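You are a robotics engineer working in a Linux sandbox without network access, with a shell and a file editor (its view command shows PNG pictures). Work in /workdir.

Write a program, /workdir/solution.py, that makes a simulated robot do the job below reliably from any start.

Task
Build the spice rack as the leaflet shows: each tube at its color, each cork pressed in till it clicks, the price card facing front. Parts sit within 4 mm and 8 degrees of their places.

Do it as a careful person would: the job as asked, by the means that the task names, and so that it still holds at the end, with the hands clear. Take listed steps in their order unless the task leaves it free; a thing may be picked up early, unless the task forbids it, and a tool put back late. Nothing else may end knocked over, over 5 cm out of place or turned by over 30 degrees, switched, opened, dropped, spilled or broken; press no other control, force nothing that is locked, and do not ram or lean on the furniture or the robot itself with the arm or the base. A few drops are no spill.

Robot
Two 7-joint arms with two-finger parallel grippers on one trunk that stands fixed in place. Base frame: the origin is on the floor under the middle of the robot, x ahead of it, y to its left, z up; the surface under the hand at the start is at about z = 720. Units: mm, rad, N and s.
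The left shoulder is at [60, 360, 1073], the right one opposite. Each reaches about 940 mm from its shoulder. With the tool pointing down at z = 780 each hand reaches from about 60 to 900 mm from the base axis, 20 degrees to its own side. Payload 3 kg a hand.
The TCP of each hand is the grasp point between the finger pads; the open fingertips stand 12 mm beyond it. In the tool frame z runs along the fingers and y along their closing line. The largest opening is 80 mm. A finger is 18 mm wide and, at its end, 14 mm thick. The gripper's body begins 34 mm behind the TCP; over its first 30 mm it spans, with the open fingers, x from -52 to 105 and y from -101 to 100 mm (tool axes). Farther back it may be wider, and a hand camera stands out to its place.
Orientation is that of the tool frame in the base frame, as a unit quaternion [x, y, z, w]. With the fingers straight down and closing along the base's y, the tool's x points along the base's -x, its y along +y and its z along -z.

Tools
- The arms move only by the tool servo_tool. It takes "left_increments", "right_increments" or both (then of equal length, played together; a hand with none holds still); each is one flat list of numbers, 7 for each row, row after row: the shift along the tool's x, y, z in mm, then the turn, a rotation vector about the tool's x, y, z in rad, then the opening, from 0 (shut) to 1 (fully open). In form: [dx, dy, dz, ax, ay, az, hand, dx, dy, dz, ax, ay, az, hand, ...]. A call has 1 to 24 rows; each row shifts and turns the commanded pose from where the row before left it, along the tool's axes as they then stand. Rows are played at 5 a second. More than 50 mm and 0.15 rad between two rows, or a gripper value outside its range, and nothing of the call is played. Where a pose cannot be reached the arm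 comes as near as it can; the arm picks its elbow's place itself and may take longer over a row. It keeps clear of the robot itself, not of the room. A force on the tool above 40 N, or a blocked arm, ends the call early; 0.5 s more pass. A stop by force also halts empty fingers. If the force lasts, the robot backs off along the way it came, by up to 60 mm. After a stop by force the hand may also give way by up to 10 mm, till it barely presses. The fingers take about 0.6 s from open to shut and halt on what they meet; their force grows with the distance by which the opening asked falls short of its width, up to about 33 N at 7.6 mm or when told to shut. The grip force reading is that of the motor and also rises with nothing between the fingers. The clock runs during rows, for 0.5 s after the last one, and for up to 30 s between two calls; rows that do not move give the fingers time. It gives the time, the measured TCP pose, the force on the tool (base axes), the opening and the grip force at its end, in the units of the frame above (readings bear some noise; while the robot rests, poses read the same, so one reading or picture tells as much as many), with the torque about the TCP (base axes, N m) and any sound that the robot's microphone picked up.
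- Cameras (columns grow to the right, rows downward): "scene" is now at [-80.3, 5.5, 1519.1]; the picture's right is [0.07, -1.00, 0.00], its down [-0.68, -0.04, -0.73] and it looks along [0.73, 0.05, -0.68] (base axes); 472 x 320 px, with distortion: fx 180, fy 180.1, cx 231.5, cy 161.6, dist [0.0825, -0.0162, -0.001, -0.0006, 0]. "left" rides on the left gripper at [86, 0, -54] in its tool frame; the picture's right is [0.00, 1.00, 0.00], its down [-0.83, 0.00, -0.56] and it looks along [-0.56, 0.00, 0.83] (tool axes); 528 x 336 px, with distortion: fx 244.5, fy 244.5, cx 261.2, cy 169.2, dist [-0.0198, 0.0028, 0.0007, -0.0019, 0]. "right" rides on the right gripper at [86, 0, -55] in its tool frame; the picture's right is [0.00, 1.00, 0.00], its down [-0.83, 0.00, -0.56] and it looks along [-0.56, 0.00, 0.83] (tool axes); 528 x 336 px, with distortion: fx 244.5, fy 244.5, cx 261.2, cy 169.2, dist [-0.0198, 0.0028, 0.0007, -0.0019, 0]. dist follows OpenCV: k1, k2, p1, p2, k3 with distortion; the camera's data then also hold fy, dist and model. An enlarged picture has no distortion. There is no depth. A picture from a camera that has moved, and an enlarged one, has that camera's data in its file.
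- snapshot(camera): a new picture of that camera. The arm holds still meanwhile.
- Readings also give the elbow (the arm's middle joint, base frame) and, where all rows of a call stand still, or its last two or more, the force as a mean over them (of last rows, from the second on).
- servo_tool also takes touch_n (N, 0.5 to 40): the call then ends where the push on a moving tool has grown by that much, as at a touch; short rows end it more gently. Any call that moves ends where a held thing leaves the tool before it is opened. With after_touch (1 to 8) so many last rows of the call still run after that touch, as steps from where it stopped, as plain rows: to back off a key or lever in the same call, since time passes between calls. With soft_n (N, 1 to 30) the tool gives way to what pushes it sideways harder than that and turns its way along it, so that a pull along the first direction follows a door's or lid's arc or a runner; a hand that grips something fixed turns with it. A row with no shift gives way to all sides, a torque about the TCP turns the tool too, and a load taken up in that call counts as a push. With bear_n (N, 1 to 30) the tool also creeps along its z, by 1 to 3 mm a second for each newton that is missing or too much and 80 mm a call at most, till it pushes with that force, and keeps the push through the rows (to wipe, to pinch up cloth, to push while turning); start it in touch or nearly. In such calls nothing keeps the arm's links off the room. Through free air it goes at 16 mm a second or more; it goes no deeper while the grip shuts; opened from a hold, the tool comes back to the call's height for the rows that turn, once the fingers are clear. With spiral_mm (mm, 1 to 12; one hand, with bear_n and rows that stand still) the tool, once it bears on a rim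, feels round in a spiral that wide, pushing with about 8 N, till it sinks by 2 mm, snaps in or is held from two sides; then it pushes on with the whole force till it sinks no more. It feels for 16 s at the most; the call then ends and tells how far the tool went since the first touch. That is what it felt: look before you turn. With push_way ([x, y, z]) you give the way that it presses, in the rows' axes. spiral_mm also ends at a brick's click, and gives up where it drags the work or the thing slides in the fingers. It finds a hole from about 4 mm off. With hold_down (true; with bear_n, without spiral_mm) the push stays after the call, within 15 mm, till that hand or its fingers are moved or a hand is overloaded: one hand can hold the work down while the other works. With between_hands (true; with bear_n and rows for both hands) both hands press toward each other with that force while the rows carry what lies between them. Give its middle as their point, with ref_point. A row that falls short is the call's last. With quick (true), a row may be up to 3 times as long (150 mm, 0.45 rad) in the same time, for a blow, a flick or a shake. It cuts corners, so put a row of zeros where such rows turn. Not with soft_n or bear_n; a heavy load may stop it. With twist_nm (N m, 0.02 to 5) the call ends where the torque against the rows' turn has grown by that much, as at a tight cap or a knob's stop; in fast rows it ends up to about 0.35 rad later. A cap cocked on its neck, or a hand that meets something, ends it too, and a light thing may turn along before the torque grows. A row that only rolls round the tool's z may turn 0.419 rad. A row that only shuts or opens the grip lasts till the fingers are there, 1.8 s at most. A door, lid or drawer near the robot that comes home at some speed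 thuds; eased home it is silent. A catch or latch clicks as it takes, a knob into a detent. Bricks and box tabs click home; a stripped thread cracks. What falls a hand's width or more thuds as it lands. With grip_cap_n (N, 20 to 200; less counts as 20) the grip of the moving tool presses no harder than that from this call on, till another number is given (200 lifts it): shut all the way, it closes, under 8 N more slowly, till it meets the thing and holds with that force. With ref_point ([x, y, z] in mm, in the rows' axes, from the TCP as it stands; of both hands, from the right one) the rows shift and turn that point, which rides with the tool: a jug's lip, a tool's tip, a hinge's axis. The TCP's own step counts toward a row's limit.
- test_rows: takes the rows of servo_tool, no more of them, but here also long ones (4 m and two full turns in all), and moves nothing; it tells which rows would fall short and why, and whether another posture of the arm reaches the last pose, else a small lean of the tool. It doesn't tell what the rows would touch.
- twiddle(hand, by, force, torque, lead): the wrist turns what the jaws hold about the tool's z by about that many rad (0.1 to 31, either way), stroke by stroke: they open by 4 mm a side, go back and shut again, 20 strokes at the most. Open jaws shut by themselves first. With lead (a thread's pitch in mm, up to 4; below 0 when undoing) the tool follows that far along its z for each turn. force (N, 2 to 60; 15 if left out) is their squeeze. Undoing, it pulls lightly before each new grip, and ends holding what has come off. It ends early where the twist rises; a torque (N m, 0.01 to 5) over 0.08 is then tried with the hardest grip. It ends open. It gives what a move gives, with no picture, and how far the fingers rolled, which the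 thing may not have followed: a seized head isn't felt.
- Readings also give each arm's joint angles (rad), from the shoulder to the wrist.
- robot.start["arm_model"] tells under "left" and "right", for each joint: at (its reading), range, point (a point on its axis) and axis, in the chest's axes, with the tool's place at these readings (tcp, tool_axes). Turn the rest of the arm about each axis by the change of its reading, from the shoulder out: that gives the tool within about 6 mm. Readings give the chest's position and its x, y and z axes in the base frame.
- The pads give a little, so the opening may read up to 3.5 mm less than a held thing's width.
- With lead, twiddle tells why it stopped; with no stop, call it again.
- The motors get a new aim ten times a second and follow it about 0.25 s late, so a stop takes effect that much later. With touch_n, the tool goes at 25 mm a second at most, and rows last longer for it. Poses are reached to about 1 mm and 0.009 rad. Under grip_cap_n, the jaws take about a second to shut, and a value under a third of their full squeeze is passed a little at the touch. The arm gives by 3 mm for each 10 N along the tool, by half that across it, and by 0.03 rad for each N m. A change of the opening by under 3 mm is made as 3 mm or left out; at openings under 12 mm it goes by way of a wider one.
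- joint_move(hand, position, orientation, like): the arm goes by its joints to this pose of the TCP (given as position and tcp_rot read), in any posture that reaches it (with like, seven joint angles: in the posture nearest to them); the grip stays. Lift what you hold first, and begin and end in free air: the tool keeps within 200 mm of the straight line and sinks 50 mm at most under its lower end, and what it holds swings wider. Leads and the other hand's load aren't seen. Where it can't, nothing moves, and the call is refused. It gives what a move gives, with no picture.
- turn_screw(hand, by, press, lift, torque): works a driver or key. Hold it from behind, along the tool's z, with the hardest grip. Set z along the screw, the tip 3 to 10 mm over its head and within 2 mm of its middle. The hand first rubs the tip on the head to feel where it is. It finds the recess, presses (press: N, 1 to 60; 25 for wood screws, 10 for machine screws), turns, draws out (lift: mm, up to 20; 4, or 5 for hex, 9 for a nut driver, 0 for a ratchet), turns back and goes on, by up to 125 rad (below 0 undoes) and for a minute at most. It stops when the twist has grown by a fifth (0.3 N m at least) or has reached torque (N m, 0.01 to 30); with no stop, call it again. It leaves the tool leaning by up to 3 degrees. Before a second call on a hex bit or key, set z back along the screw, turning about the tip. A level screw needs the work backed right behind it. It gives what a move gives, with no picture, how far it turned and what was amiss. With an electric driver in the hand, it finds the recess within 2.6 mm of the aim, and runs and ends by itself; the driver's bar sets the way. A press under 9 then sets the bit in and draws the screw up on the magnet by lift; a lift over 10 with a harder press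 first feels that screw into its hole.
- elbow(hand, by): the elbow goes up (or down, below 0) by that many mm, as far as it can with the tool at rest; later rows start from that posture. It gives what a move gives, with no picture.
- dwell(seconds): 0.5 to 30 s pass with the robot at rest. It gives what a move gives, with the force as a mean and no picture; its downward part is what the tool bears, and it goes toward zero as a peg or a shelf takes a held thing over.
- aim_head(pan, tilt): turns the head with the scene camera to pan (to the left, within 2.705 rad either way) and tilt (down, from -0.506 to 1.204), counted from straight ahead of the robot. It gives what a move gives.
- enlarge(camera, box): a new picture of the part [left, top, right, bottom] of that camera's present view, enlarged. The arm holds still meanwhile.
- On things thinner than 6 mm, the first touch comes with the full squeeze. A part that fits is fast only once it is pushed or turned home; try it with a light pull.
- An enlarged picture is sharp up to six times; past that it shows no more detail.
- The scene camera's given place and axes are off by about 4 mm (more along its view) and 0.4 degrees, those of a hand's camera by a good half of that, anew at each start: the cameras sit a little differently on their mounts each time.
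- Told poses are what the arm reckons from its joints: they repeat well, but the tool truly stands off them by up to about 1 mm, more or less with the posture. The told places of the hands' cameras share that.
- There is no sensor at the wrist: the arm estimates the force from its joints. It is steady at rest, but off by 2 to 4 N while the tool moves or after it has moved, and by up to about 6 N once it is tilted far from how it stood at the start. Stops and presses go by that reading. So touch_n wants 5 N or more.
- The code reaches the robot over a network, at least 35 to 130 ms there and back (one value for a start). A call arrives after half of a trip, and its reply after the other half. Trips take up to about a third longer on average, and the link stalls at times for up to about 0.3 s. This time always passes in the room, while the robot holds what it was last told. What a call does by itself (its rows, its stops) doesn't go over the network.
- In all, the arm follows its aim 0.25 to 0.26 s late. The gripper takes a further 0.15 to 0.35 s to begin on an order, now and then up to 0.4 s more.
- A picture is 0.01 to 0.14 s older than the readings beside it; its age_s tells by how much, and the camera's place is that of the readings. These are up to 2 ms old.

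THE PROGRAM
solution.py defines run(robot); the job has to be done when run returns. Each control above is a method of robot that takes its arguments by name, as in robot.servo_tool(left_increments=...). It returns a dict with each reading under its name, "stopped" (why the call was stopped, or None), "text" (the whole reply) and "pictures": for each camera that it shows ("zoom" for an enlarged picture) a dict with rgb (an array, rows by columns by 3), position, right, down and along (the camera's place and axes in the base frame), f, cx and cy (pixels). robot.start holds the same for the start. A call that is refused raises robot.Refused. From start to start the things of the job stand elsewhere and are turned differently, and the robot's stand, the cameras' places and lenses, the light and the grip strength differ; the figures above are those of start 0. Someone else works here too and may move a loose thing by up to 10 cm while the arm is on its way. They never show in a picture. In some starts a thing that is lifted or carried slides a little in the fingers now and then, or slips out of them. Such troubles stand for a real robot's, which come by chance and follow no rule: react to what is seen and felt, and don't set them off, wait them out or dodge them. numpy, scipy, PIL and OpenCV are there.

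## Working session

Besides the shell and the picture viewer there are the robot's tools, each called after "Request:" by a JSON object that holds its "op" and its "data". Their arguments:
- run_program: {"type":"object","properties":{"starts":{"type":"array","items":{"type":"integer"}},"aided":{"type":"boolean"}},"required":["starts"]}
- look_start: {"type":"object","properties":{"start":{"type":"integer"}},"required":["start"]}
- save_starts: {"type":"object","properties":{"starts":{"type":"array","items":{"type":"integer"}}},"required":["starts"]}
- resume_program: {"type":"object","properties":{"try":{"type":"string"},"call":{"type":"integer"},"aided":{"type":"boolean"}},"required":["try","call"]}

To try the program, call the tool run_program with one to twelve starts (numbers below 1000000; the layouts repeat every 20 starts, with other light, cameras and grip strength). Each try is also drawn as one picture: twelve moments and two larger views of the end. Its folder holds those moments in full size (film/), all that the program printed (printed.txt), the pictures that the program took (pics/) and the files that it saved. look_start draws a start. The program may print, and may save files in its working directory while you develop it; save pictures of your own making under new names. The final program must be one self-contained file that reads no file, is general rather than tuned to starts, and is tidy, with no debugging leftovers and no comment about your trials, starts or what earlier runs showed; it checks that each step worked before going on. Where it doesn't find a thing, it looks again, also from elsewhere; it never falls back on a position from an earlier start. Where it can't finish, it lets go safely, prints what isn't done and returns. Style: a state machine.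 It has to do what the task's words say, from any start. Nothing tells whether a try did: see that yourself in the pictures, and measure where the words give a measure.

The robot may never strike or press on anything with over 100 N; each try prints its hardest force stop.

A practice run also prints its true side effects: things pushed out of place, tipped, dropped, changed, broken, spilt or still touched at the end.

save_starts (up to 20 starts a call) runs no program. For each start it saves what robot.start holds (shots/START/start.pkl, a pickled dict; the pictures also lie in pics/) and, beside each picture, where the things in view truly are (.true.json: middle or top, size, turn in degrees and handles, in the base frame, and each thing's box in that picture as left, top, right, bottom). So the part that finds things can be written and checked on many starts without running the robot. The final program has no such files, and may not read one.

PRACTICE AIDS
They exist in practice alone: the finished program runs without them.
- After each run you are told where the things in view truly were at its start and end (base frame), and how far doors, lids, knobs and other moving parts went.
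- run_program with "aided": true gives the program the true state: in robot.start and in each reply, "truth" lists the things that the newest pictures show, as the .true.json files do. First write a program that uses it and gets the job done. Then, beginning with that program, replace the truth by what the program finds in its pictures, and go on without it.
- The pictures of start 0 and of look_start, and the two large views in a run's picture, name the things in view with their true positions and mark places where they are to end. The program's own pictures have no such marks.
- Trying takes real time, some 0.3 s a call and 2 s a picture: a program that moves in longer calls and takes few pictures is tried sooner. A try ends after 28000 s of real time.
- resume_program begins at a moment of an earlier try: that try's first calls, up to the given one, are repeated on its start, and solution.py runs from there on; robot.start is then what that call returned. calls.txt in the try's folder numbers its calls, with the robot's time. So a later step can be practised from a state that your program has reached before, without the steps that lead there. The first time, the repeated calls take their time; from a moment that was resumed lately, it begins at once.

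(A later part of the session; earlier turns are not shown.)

View /workdir/runs/061_start131/film.png

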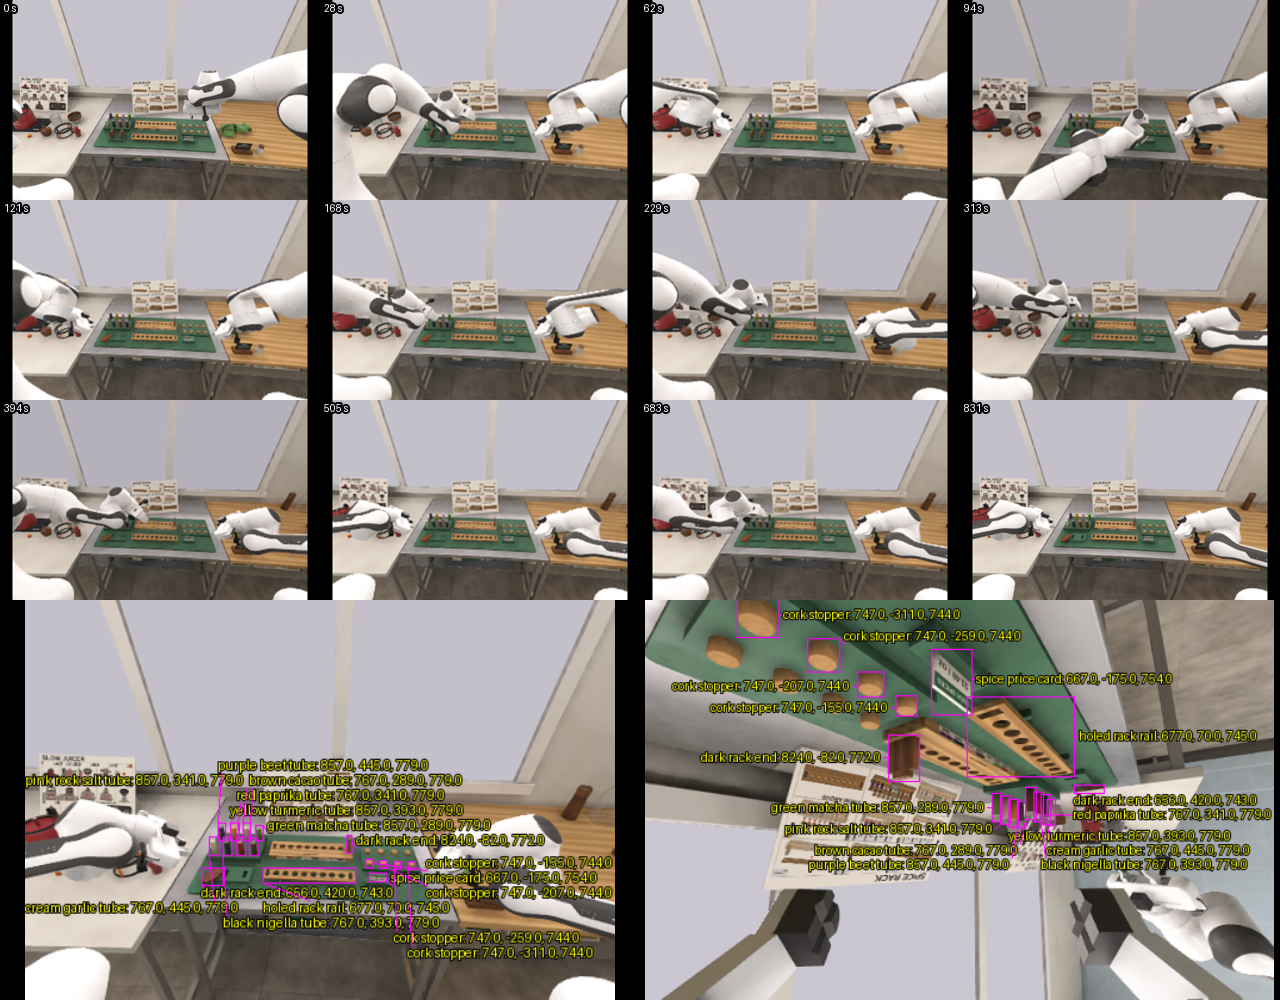

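View /workdir/runs/061_start134/film.png

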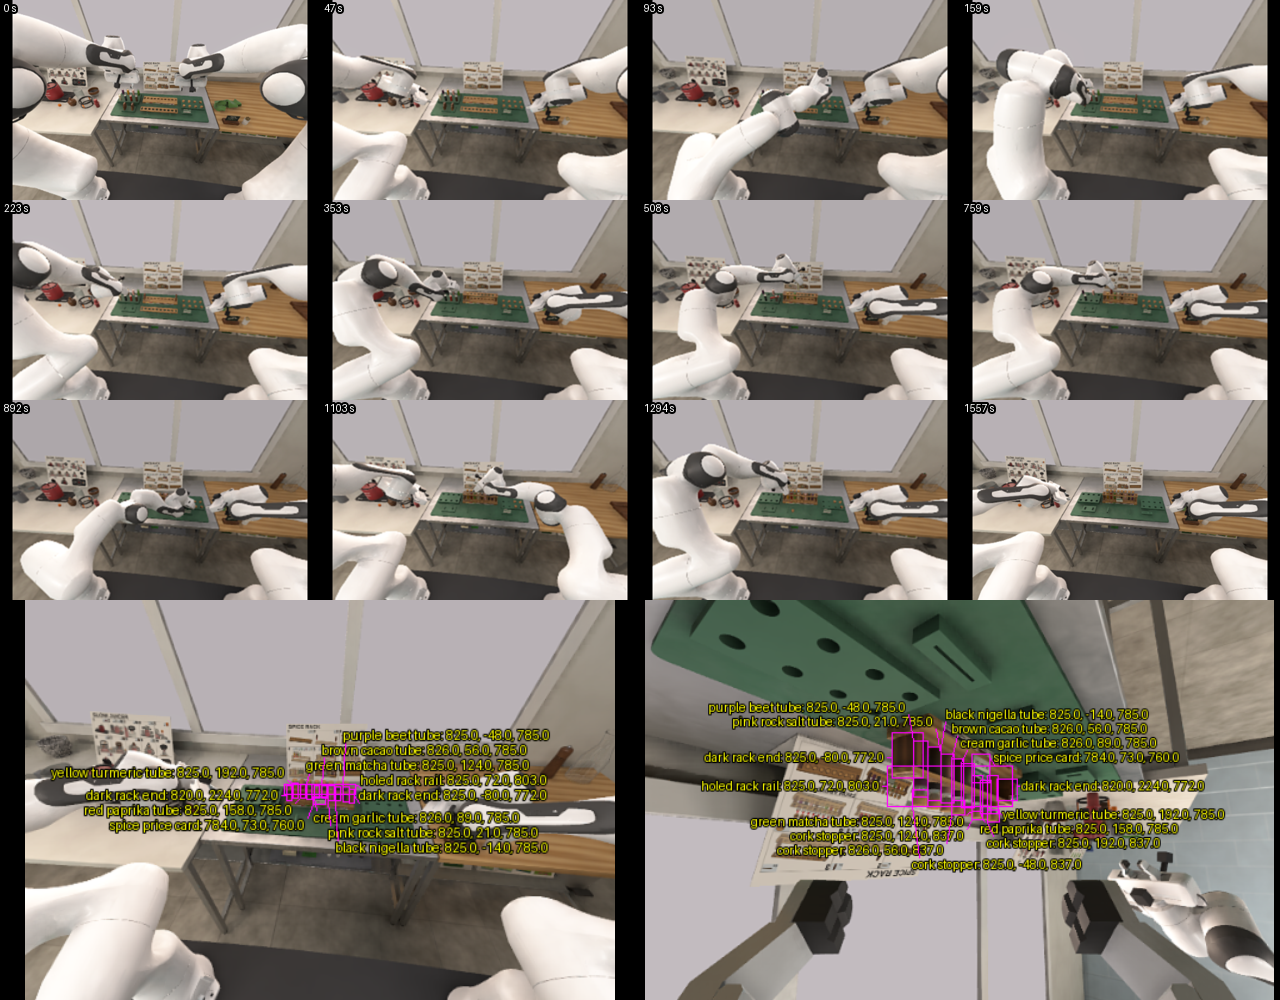

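```bash
cd /workdir && sed -n 1,620p solution.py
```

```text
"""Builds the spice rack in the leaflet's order: ends, rail, tubes, corks, price card.

Every part is found and measured by fitting its outline to the hand cameras' pictures.
While one hand carries a part, the other looks at it from the side, so that a part which
has slid in the fingers is still set in straight.  Lengths are in mm, angles in degrees.
"""
import itertools
from contextlib import suppress
from copy import copy
from dataclasses import dataclass
from enum import Enum, auto
from functools import cached_property

import cv2
import numpy as np
from numpy.linalg import inv, norm
from scipy.ndimage import map_coordinates
from scipy.optimize import least_squares, linear_sum_assignment
from scipy.spatial.transform import Rotation

X, Y, Z = np.eye(3)
UPRIGHT = 20.0    # the most that a part leans which still counts as standing


# ---------------------------------------------------------------- poses (4 x 4 matrices)

def frame(position=(0, 0, 0), axes=np.eye(3)):
    pose = np.eye(4)
    pose[:3, :3], pose[:3, 3] = axes, position
    return pose


def turn(axis, degrees=1.0):
    return frame(axes=Rotation.from_rotvec(np.multiply(axis, degrees), degrees=True).as_matrix())


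def moved(pose, step, basis):
    """The pose after a step (shift, then rotation vector) along and about the basis' axes."""
    return basis @ frame(step[:3]) @ turn(step[3:]) @ inv(basis) @ pose


def raised(pose, height):
    return frame(height * Z) @ pose


def place(pose, points):
    return np.asarray(points, float) @ pose[:3, :3].T + pose[:3, 3]


def spot(pose):
    return pose[:3, 3]


def unit(vectors):
    return vectors / np.maximum(norm(vectors, axis=-1, keepdims=True), 1e-9)


def bearing(vector):
    return np.degrees(np.arctan2(vector[1], vector[0]))


def angle_between(a, b):
    return np.degrees(np.arccos(np.clip(a @ b, -1, 1)))


def lean_of(pose, against=np.eye(4)):
    return angle_between(pose[:3, 2], against[:3, 2])


def lies(pose):
    return UPRIGHT < lean_of(pose) < 180 - UPRIGHT


def rotation_vector(pose):
    return Rotation.from_matrix(pose[:3, :3]).as_rotvec(degrees=True)


def near(pose, other, distance, degrees):
    error = inv(other) @ pose
    return norm(spot(error)) < distance and norm(rotation_vector(error)) < degrees


def wrapped(degrees, period=360):
    return (degrees + period / 2) % period - period / 2


def attitude(heading, pitch):
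    """Fingers down, camera toward the heading; a positive pitch lifts the camera's side."""
    return turn(Z, heading) @ turn(Y, -pitch) @ turn(X, 180)


# ---------------------------------------------------------------- shapes
# An outline is an array of rows: point, direction of the edge, and the way out of the
# shape's colour (zero where the edge is no part of the coloured silhouette).

def line(start, end, outward=(0, 0, 0)):
    start, end = np.asarray(start, float), np.asarray(end, float)
    length = norm(end - start)
    count = int(np.clip(length / 3, 1, 24))
    points = start + np.outer((np.arange(count) + 1) / (count + 1), end - start)
    return np.hstack([points, np.tile([*(end - start) / length, *outward], (count, 1))])


def ring(centre, diameter, count=24):
    angles = np.arange(count) * 2 * np.pi / count
    radial = np.stack([np.cos(angles), np.sin(angles), 0 * angles], axis=1)
    return np.hstack([centre + radial * diameter / 2, np.cross(Z, radial), 0 * radial])


def oblong(centre, depth, width):
    corners = [np.add(centre, (a * depth / 2, b * width / 2, 0))
               for a, b in ((-1, -1), (1, -1), (1, 1), (-1, 1))]
    return np.vstack([line(corners[i - 1], corners[i]) for i in range(4)])


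class Box:
    """A solid block; its outline is what an eye at some point sees of its edges."""
    clear = False

    def __init__(self, centre, size):
        self.centre, self.half = np.array(centre, float), np.array(size, float) / 2

    def contains(self, points, margin=0.0):
        return (abs(points - self.centre) < self.half + margin).all(axis=-1)

    def outline(self, eye):
        rows = []
        for along, first, second in ((X, Y, Z), (Y, Z, X), (Z, X, Y)):
            for a, b in itertools.product((first, -first), (second, -second)):
                middle = self.centre + (a + b) * self.half
                facing = [(eye - middle) @ side > 0 for side in (a, b)]
                if any(facing):
                    outward = 0 * a if all(facing) else b if facing[0] else a
                    rows.append(line(middle - along * self.half, middle + along * self.half, outward))
        return np.vstack(rows) if rows else np.empty((0, 9))


class Cylinder:
    """A solid round the z axis; a clear one hides nothing and has no colour."""

    def __init__(self, bottom, top, diameter, clear=False):
        self.centre = Z * (bottom + top) / 2
        self.half = np.array([diameter, diameter, top - bottom]) / 2
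        self.clear = clear

    def contains(self, points, margin=0.0):
        offset = points - self.centre
        return ((norm(offset[..., :2], axis=-1) < self.half[0] + margin)
                & (abs(offset[..., 2]) < self.half[2] + margin))

    def outline(self, eye):
        radius, rows = self.half[0], []
        for cap in (Z, -Z):
            middle = self.centre + cap * self.half
            rim = ring(middle, 2 * radius)
            radial = (rim[:, :3] - middle) / radius
            wall_seen = ((eye - rim[:, :3]) * radial).sum(axis=1) > 0
            cap_seen = (eye - middle) @ cap > 0
            rim[:, 6:] = (radial if cap_seen else cap) * (wall_seen != cap_seen)[:, None]
            rows.append(rim[wall_seen | cap_seen])
        distance = norm(eye[:2])
        if distance > radius:
            for side in (-1, 1):
                radial = turn(Z, bearing(eye) + side * np.degrees(np.arccos(radius / distance)))[:3, 0]
                middle = self.centre + radius * radial
                rows.append(line(middle - Z * self.half, middle + Z * self.half, radial))
        rows = np.vstack(rows)
        rows[:, 6:] *= not self.clear
        return rows


class Shape:
    """Solids, the edges of holes in their top, and core points that show the shape's colour."""

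    def __init__(self, solids, marks=(), core=()):
        self.solids, self.marks, self.core = solids, list(marks), np.reshape(core, (-1, 3))
        self.low = np.min([s.centre - s.half for s in solids], axis=0)
        self.high = np.max([s.centre + s.half for s in solids], axis=0)
        self.radius = norm(np.maximum(-self.low, self.high))

    @cached_property
    def edge_points(self):
        eyes = np.full(3, -1e3), np.full(3, 1e3)
        return np.vstack([solid.outline(eye)[:, :3] for solid in self.solids for eye in eyes])

    def lowest(self, pose):
        return place(pose, self.edge_points)[:, 2].min()

    def foot(self, pose):
        """The point under the first solid's middle, on what the shape rests on."""
        return place(pose, self.solids[0].centre) * (1, 1, 0) + self.lowest(pose) * Z

    def resting(self, heading, lean):
        """A pose with its foot at the origin."""
        pose = turn(Z, heading) @ turn(Y, -lean)
        return frame(-self.foot(pose)) @ pose

    def rests(self, lean):
        """Resting poses with this lean, all the way round."""
        return [self.resting(heading, lean) for heading in range(0, 360, 18 if lean % 180 else 360)]

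    def upended(self, pose):
        """The pose end for end, on the same foot."""
        other = pose @ turn(X, 180)
        return frame(self.foot(pose) - self.foot(other)) @ other

    def meets(self, other, pose, margin):
        """Whether the other shape, at this pose in the own frame, comes within the margin."""
        return norm(spot(pose)) < self.radius + other.radius + margin and (
            self.contains(place(pose, other.edge_points), margin).any()
            or other.contains(place(inv(pose), self.edge_points), margin).any())

    def meets_any(self, pose, things, margin):
        """Whether, at this pose, it comes within the margin of one of the things: shapes with their poses."""
        return any(self.meets(shape, inv(pose) @ other, margin) for shape, other in things)

    def contains(self, points, margin=0.0):
        return np.any([solid.contains(points, margin) for solid in self.solids], axis=0)

    def hides(self, points, eye):
        rays = unit(eye - points)
        nearest = -(points * rays).sum(axis=1)
        close = (norm(points + nearest[:, None] * rays, axis=1) < self.radius) & (nearest > -self.radius)
        hidden = np.zeros(len(points), bool)
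        if close.any():
            steps = np.maximum(nearest[close, None] + np.linspace(-1, 1, 60) * self.radius, 1.0)
            samples = points[close, None] + steps[..., None] * rays[close, None]
            inside = [solid.contains(samples, -0.3) for solid in self.solids if not solid.clear]
            hidden[close] = np.any(inside, axis=(0, 2))
        return hidden

    def outline(self, eye):
        rows = np.vstack([solid.outline(eye) for solid in self.solids]
                         + [mark for mark in self.marks if eye[2] > mark[0, 2]])
        rows = rows[~self.hides(rows[:, :3], eye)]
        beyond = rows[:, :3] + rows[:, 6:]
        rows[self.contains(beyond, 0.1) | self.hides(beyond, eye), 6:] = 0
        return rows


def covered(points, things):
    """Which of the points lie in, over or under one of the things."""
    return np.any([shape.contains(place(inv(pose), points * (1, 1, 0) + spot(pose) * Z), 7)
                   for shape, pose in things], axis=0)


PALM = [Box((0, 0, -47), (38, 204, 26)), Box((0, 0, -90), (62, 204, 60)), Box((-39, 0, -67), (26, 40, 42))]
HAND_BODY = Shape(PALM + [Box((88, 0, -58), (34, 44, 42))])


def fingers(gap):
    return [Box((0, side * (gap / 2 + out), z), (19, thick, length))
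            for side in (-1, 1) for out, thick, z, length in ((7, 15, 1.5, 22), (20, 14, -22, 26))]


def hand_shape(gap):
    return Shape(fingers(gap) + PALM)


class Fingertips(Shape):
    """The open fingers as their own camera sees them: the edges of the black pads and white backs."""
    EDGES = ((40, 9.6, 53, 9.6), (40, -5.1, 50, -5.1), (49.1, 9, 49.1, -5), (54.2, 9, 54.2, -5))

    def outline(self, eye):
        return np.vstack([line((9, side * y0, z0), (9, side * y1, z1))
                          for y0, z0, y1, z1 in self.EDGES for side in (-1, 1)])


FINGERTIPS = Fingertips(fingers(80), core=[(9, side * y, z) for side in (-1, 1)
                                           for y in range(40, 50) for z in range(-4, 9)])

# The kit's parts, each about its own middle, with x away from the rack's front and z up.
HOLES = 34.0 * (3.5 - np.arange(8))
END_SLOTS = (-152.0, 152.0)
ROW, CARD_SLOT = 12.0, -30.0

BASE = Shape([Box((0, 0, 0), (86, 332, 18))],
             [ring((ROW, y, 9), 23.5, 12) for y in HOLES]
             + [oblong((ROW, y, 9), 31.5, 13.3) for y in END_SLOTS] + [oblong((CARD_SLOT, 0, 9), 4.2, 62)],
             [(x, y, 9) for x in (-36, -12, 36) for y in (-158, -100, -50, 50, 100, 158)])
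RAIL = Shape([Box((0, 0, 0), (52, 332, 8))],
             [ring((0, y, 4), 23.8, 12) for y in HOLES] + [oblong((0, y, 4), 32, 13.5) for y in END_SLOTS],
             [(x, y, 4) for x in (-20, 20) for y in (-160, -100, -35, 35, 100, 160)])
END = Shape([Box((0, 0, 0), (52, 12, 50)), Box((0, 0, 30.5), (30, 12, 11)), Box((0, 0, -30.5), (30, 12, 11))],
            core=[(x, 0, z) for x in (-21, 0, 21) for z in (0, 21)])
TUBE = Shape([Cylinder(-50, 35, 22), Cylinder(35, 50, 22, clear=True)],
             [ring(35 * Z, 17.4), ring(50 * Z, 17.4)],
             [(x, y, 31) for x in (-3, 3) for y in (-3, 3)] + [(0, 0, z) for z in range(-16, 25, 8)])
NECK = Shape([Cylinder(37, 50, 22)], core=[(x, y, z) for x in (-5, 5) for y in (-5, 5) for z in (42, 46)])
CORK = Shape([Cylinder(-2, 11, 24.2), Cylinder(-12, -2, 16.6)], [ring(12 * Z, 22)],
             [(x, y, 8) for x in (-6, 6) for y in (-6, 6)])
HOLDER = Shape([Cylinder(-30, 0, 90)])
SOCKET = Shape([Box((0, 0, -15), (50, 50, 30))])    # what surely is solid round a holder's hole
CARD = Shape([Box((0, 0, 0), (3, 60, 50))], core=[(0, y, z) for y in (-26, 0, 26) for z in (-5, 24.5)])

# Colours: log(red / green), log(blue / green) and log brightness, all less the green board's.
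WOOD, WALNUT, WHITE = (0.58, -0.17, 0.45), (0.66, -0.05, 0.0), (0.34, 0.14, 0.5)
SPICES = {"yellow": (0.68, -0.92, 0.0), "red": (1.3, -0.03, -0.35), "green": (0.04, -0.7, -0.15),
          "cream": (0.42, 0.0, 0.55), "brown": (0.69, -0.03, -0.45), "pink": (0.6, 0.15, 0.55),
          "black": (0.35, 0.18, -0.6), "purple": (0.92, 0.65, -0.3)}


# ---------------------------------------------------------------- seeing

SEEN, FAIRLY_SEEN, PLAINLY_SEEN = 0.3, 0.4, 0.45    # the least scores of an outline that is really there


@dataclass
class Camera:
    """What has been learnt of one hand's camera: its pose on the hand and the board's colour in it."""
    mount: np.ndarray
    board: np.ndarray = None


class View:
    """One undistorted picture, with the pose of the hand that took it and the things that may hide a part."""
    DIRECTIONS = 8

    def __init__(self, picture, camera, hand, blockers=()):
        self.camera, self.hand, self.blockers = camera, hand, list(blockers)
        self.focal, self.centre = picture["f"], np.array([picture["cx"], picture["cy"]], float)
        rgb = np.asarray(picture["rgb"], np.float32)[..., :3]
        self.size = np.array(rgb.shape[1::-1])
        self.tone = 100 * np.log(cv2.GaussianBlur(rgb, (0, 0), 0.8) + 20)
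        red, green, blue = cv2.split(np.log(cv2.GaussianBlur(rgb, (0, 0), 1.0) + 6))
        self.colours = np.dstack([red - green, blue - green, (red + green + blue) / 3])
        self.exposed = rgb[..., 1] < 245    # not burnt out
        self.cache = {}

    @property
    def pose(self):
        return self.hand @ self.camera.mount

    def project(self, points):
        local = place(inv(self.pose), points)
        return self.centre + self.focal * local[..., :2] / np.maximum(local[..., 2:], 1.0)

    def pixel_size(self, point):
        return max(place(inv(self.pose), point)[2], 30.0) / self.focal

    def on_plane(self, pixels, height):
        local = np.column_stack([(pixels - self.centre) / self.focal, np.ones(len(pixels))])
        rays = local @ self.pose[:3, :3].T
        return spot(self.pose) + rays * (height - spot(self.pose)[2]) / np.minimum(rays[:, 2:], -0.05)

    def sees(self, points, others=()):
        pixels = self.project(points)
        seen = ((pixels > 3) & (pixels < self.size - 4)).all(axis=1)
        for shape, pose in [*self.blockers, *others]:
            back = inv(pose)
            seen[seen] = ~shape.hides(place(back, points[seen]), place(back, spot(self.pose)))
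        return seen

    def sample(self, image, pixels, *layer):
        column, row = np.moveaxis(np.clip(np.rint(pixels), 0, self.size - 1).astype(np.intp), -1, 0)
        return image[(row, column, *layer)]

    def board_pixels(self):
        """The pixels that are green like the board, judged against the grey pads for the camera's cast."""
        pads = self.sample(self.colours, self.project(place(self.hand, FINGERTIPS.core)))
        grey = np.median(pads[pads[:, 2] <= np.percentile(pads[:, 2], 40)], axis=0)
        red, blue, brightness = np.moveaxis(self.colours - grey, 2, 0)
        return (red < -0.17) & (blue > -0.38) & (blue < 0.05) & (brightness > -0.4)

    def colour_at(self, points):
        return np.median(self.sample(self.colours, self.project(points)), axis=0) - self.camera.board

    def likeness(self, colour):
        """Per pixel, 0 to 1: how like the colour it is, pale or vivid; with none, how unlike the board."""
        if colour not in self.cache:
            hue = np.array(colour or (0, 0))[:2]
            tint = (hue - WHITE[:2]) * bool(colour)
            offset = self.colours[..., :2] - self.camera.board[:2] - hue
            vivid = np.clip(offset @ tint / (tint @ tint + 1e-6), -0.25, 0.25)
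            distance = norm(offset - vivid[..., None] * tint, axis=2)
            like = 1 / (1 + (distance / max(0.15, 0.25 * norm(tint))) ** 4)
            self.cache[colour] = (like if colour else 1 - like).astype(np.float32)
        return self.cache[colour]

    def likeness_at(self, colour, points):
        return self.sample(self.likeness(colour), self.project(points))

    def tone_at(self, pixels):
        return np.stack([map_coordinates(channel, pixels.T[::-1], order=1, mode="nearest").T
                         for channel in np.moveaxis(self.tone, 2, 0)], axis=-1)

    def edge_maps(self, tolerance):
        """Per pixel and direction, 0 to 255: the strength of an edge within so many pixels."""
        tolerance = int(np.clip(round(tolerance), 0, 10))
        if tolerance not in self.cache:
            blur = 0.5 + 0.2 * tolerance
            tone = cv2.GaussianBlur(self.tone, (0, 0), blur)
            dx, dy = (cv2.Sobel(tone, cv2.CV_32F, *order) * (1 + blur) / 12 for order in ((1, 0), (0, 1)))
            angles = np.arange(self.DIRECTIONS) * np.pi / self.DIRECTIONS
            slopes = np.dstack([norm(dx * np.cos(a) + dy * np.sin(a), axis=2) for a in angles])
            excess = np.maximum(slopes - 2 * np.roll(slopes, self.DIRECTIONS // 2, axis=2) - 1, 0)
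            strength = np.rint(255 * excess / (excess + 5)).astype(np.uint8)
            disc = cv2.getStructuringElement(cv2.MORPH_ELLIPSE, (2 * tolerance + 1,) * 2)
            self.cache[tolerance] = cv2.GaussianBlur(cv2.dilate(strength, disc), (0, 0), blur)
        return self.cache[tolerance]

    def outline(self, shape, pose, floor=-np.inf, others=()):
        rows = shape.outline(place(inv(pose), spot(self.pose)))
        points = place(pose, rows[:, :3])
        return rows[self.sees(points, others) & (points[:, 2] > floor)]

    def trace(self, outline, pose):
        """The outline in the picture: its pixels, their normals, and which way is out (1, -1 or 0)."""
        pixels = self.project(place(pose, outline[:, :3]))
        along = unit(self.project(place(pose, outline[:, :3] + 0.1 * outline[:, 3:6])) - pixels)
        normals = along[:, ::-1] * (1, -1)
        outward = self.project(place(pose, outline[:, :3] + outline[:, 6:])) - pixels
        return pixels, normals, np.sign(np.round((outward * normals).sum(axis=1), 6))

    def agreement(self, outline, colour, pose, shifts, tolerance):
        """For each shift of the pose, the outline's summed support by edges and colour."""
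        _, normals, outward = self.trace(outline, pose)
        pixels = self.project(place(pose, outline[:, :3]) + shifts[:, None])
        scale = self.pixel_size(spot(pose))
        layer = np.rint(np.arctan2(normals[:, 1], normals[:, 0]) * self.DIRECTIONS / np.pi).astype(int)
        edges = self.sample(self.edge_maps(tolerance / scale), pixels, layer % self.DIRECTIONS)
        rim = outward != 0
        across = (normals * outward[:, None])[rim] * max((tolerance + 0.8) / scale, 2)
        like = self.likeness(colour)
        contrast = self.sample(like, pixels[:, rim] - across) - self.sample(like, pixels[:, rim] + across)
        return edges.sum(axis=1) / 255 + 0.5 * contrast.sum(axis=1)

    def edges(self, outline, pose, reach):
        """Outline points with an edge within reach, and for each the plane from the lens through it."""
        pixels, normals, _ = self.trace(outline, pose)
        span = max(reach / self.pixel_size(spot(pose)), 1.5)
        offsets = np.arange(-np.ceil(span) - 1.5, np.ceil(span) + 1.6, 0.5)
        probes = pixels[:, None] + offsets[:, None] * normals[:, None]
        along = normals[:, None, ::-1] * (1, -1)
        profile = np.mean([self.tone_at(probes + k * along) for k in (-1.5, 0, 1.5)], axis=0)
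        slope, offsets = norm(profile[:, 2:] - profile[:, :-2], axis=2), offsets[1:-1]
        before, here, after = slope[:, :-2], slope[:, 1:-1], slope[:, 2:]
        peaks = here * (here >= before) * (here > after) / (1 + (offsets[1:-1] / span) ** 2)
        best = np.arange(len(pixels)), peaks.argmax(axis=1)
        bend = np.minimum(before[best] - 2 * here[best] + after[best], -1e-6)
        offset = offsets[1:-1][best[1]] + 0.25 * np.clip((before[best] - after[best]) / bend, -2, 2)
        found = peaks[best] > 2.5
        pixels = pixels + offset[:, None] * normals
        planes = np.column_stack([normals, -((pixels - self.centre) * normals).sum(axis=1) / self.focal])
        return outline[found, :3], unit(planes[found])

    def misfit(self, pose, points, planes, scale=0.3):
        """The distances of the points from their planes, those beyond the scale counted lightly."""
        scale = max(scale, 0.5 * self.pixel_size(spot(pose)))
        distance = (place(inv(self.pose) @ pose, points) * planes).sum(axis=1) / scale
        return 0.4 * np.sign(distance) * np.sqrt(np.log1p(distance ** 2))


@dataclass
class Fit:
    pose: np.ndarray
    score: float


class Matcher:
    """Fits a shape of one colour to some views; the floor and the other shapes may hide some of it."""

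    def __init__(self, shape, colour, views, floor=-np.inf, others=()):
        self.shape, self.colour, self.views = shape, colour, views
        self.floor, self.others = floor, others

    def outlines(self, pose):
        pairs = [(view, view.outline(self.shape, pose, self.floor, self.others)) for view in self.views]
        return [(view, outline) for view, outline in pairs if len(outline) > 8]

    def scores(self, outlines, pose, shifts, tolerance):
        total = sum(view.agreement(rows, self.colour, pose, shifts, tolerance) for view, rows in outlines)
        return total / (20 + sum(len(rows) for _, rows in outlines)) * np.ones(len(shifts))

    def score(self, pose):
        return self.scores(self.outlines(pose), pose, np.zeros((1, 3)), 0.4)[0]

    def share(self, pose):
        """How much of what the views show of the shape's core has its colour."""
        core = place(pose, self.shape.core)
        likeness = np.concatenate([view.likeness_at(self.colour, core[view.sees(core, self.others)])
                                   for view in self.views])
        return likeness.mean() if len(likeness) else 0.0

    def confirms(self, fit):
        return fit.score > SEEN and self.share(fit.pose) > 0.2

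    def guesses(self, pose, basis, spans, count, grid=2.0):
        """The best few fits on a grid that spans so far along and about the basis' axes."""
        lever = self.shape.radius + norm(spot(pose) - spot(basis))
        steps = [grid] * 3 + [np.degrees(1.3 * grid / lever)] * 3
        ranges = [step * np.arange(-(span // step), span // step + 1) for span, step in zip(spans, steps)]
        shifts = np.array(list(itertools.product(*ranges[:3]))) @ basis[:3, :3].T
        outlines = [(view, rows[::1 + len(rows) // 160]) for view, rows in self.outlines(pose)]
        poses = [moved(pose, (0, 0, 0, *spin), basis) for spin in itertools.product(*ranges[3:])]
        scores = np.array([self.scores(outlines, turned, shifts, grid / 2) for turned in poses])
        corners = np.array([self.shape.low, self.shape.high])
        best = []
        for index in np.argsort(-scores, axis=None)[:300]:
            guess = frame(shifts[index % len(shifts)]) @ poses[index // len(shifts)]
            gaps = [abs(place(guess, corners) - place(other.pose, corners)).max() for other in best]
            if all(gap > 1.6 * grid for gap in gaps):
                best.append(Fit(guess, scores.flat[index]))
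            if len(best) == count:
                break
        return best

    def refine(self, start, basis, slack):
        """Draws the outline onto the edges; slack is how far it may well move along and about each axis."""
        pose, step, slack = start, np.zeros(6), np.array(slack, float)
        for reach in (2.0, 1.2, 0.8):
            seen = [(view, view.edges(outline, pose, reach)) for view, outline in self.outlines(pose)]

            def errors(values):
                tried = moved(start, values * slack, basis)
                return np.concatenate([view.misfit(tried, *edges) for view, edges in seen] + [values])

            step = least_squares(errors, step, method="lm", xtol=1e-3, ftol=1e-3).x
            pose = moved(start, step * slack, basis)
        return Fit(pose, self.score(pose))

    def fit(self, pose, spans, slack, basis=None, count=3, grid=2.0):
        """The best of the refined guesses; the basis is the room's axes at the pose, unless given."""
        basis = frame(spot(pose)) if basis is None else basis
        guesses = self.guesses(pose, basis, spans, count, grid)
        return max((self.refine(guess.pose, basis, slack) for guess in guesses), key=lambda fit: fit.score)

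    def seeds(self, points, rests, count):
        """The likeliest poses among the shape's rests set at these points, by colour and top edges."""
        middle = np.mean(place(rests[0], self.shape.core), axis=0)
        looks = [(view, view.sees(points + middle, self.others)) for view in self.views]
        witnesses = sum(seen.astype(float) for _, seen in looks) + 0.05
        found = []
        for rest in rests:
            core, share = place(rest, self.shape.core), np.zeros(len(points))
            for view, seen in looks:
                share[seen] += view.likeness_at(self.colour, points[seen, None] + core).mean(axis=1)
            likely, merit = share > 0.6 * witnesses, np.zeros(len(points))
            top = self.shape.outline(place(inv(rest), 2000 * Z))
            for view, seen in looks:
                if (likely & seen).any():
                    origin = points[likely & seen].mean(axis=0)
                    merit[likely & seen] += view.agreement(top, self.colour, frame(origin) @ rest,
                                                           points[likely & seen] - origin, 2.5) / len(top)
            merit /= witnesses + 0.2
            found += [(merit[index], frame(points[index]) @ rest) for index in np.flatnonzero(likely)]
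        seeds = []
        for _, seed in sorted(found, key=lambda pair: -pair[0]):
            if len(seeds) < count and all(norm(spot(seed) - spot(other)) > 11 for other in seeds):
                seeds.append(seed)
        return seeds


def centre_camera(camera, views):
    """Shifts the camera on its hand to where its views show the open fingers in their true place."""
    shifts = []
    for view in map(copy, views):
        view.blockers = []
        fit = Matcher(FINGERTIPS, None, [view]).fit(view.hand, (7, 7, 7, 0, 0, 0), (5, 5, 5, 0, 0, 0), grid=1)
        shifts.append(spot(inv(fit.pose) @ view.hand))
    camera.mount = frame(np.median(shifts, axis=0)) @ camera.mount


def calibrate(cameras, views, base):
    """Turns the cameras about their fingertips till their views agree on the base; gives its pose."""
    sightings, mounts = [], [camera.mount for camera in cameras]
    for view in views:
        fit = Matcher(BASE, WOOD, [view]).fit(base, (10, 10, 0, 0, 0, 1), (5, 5, 3, 0.5, 0.5, 1), count=1)
        if fit.score > SEEN:
            sightings.append((view, view.edges(view.outline(BASE, fit.pose), fit.pose, 0.8)))

    def apply(values):
        for camera, mount, error in zip(cameras, mounts, values[6:].reshape(-1, 3)):
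            camera.mount = turn(0.25 * error) @ mount
        return moved(base, values[:6] * (10, 10, 10, 0.05, 0.05, 2), frame(spot(base)))

    def errors(values):
        pose = apply(values)
        return np.concatenate([view.misfit(pose, *edges, 0.8) for view, edges in sightings] + [values])

    return apply(least_squares(errors, np.zeros(6 + 3 * len(cameras)), method="lm").x)


def name_colours(colours, known):
    """Gives each of the colours a different one of the known colours' names."""
    differences = np.reshape(colours, (-1, 1, 3)) - list(known.values())
    _, order = linear_sum_assignment(differences ** 2 @ (1, 1, 0.25))
    return [list(known)[index] for index in order]


# ---------------------------------------------------------------- moving

class Trouble(Exception):
    """A move was refused, stopped or fell short."""


class Link:
    """The robot's controls and their newest readings."""

    def __init__(self, robot):
        self.robot, self.readings = robot, robot.start

    def call(self, control, **arguments):
        try:
            return getattr(self.robot, control)(**arguments)
        except self.robot.Refused as refusal:
            raise Trouble(str(refusal)) from refusal

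    def move(self, control, **arguments):
        self.readings = self.call(control, **arguments)
        return self.readings

    def picture(self, side, box):
        reply = self.robot.enlarge(camera=side, box=box)
        self.readings = {**self.readings, **reply}
        return reply["pictures"]["zoom"]


class Arm:
    """One arm with its gripper and camera; its aim is the pose that it was last told to take."""
```

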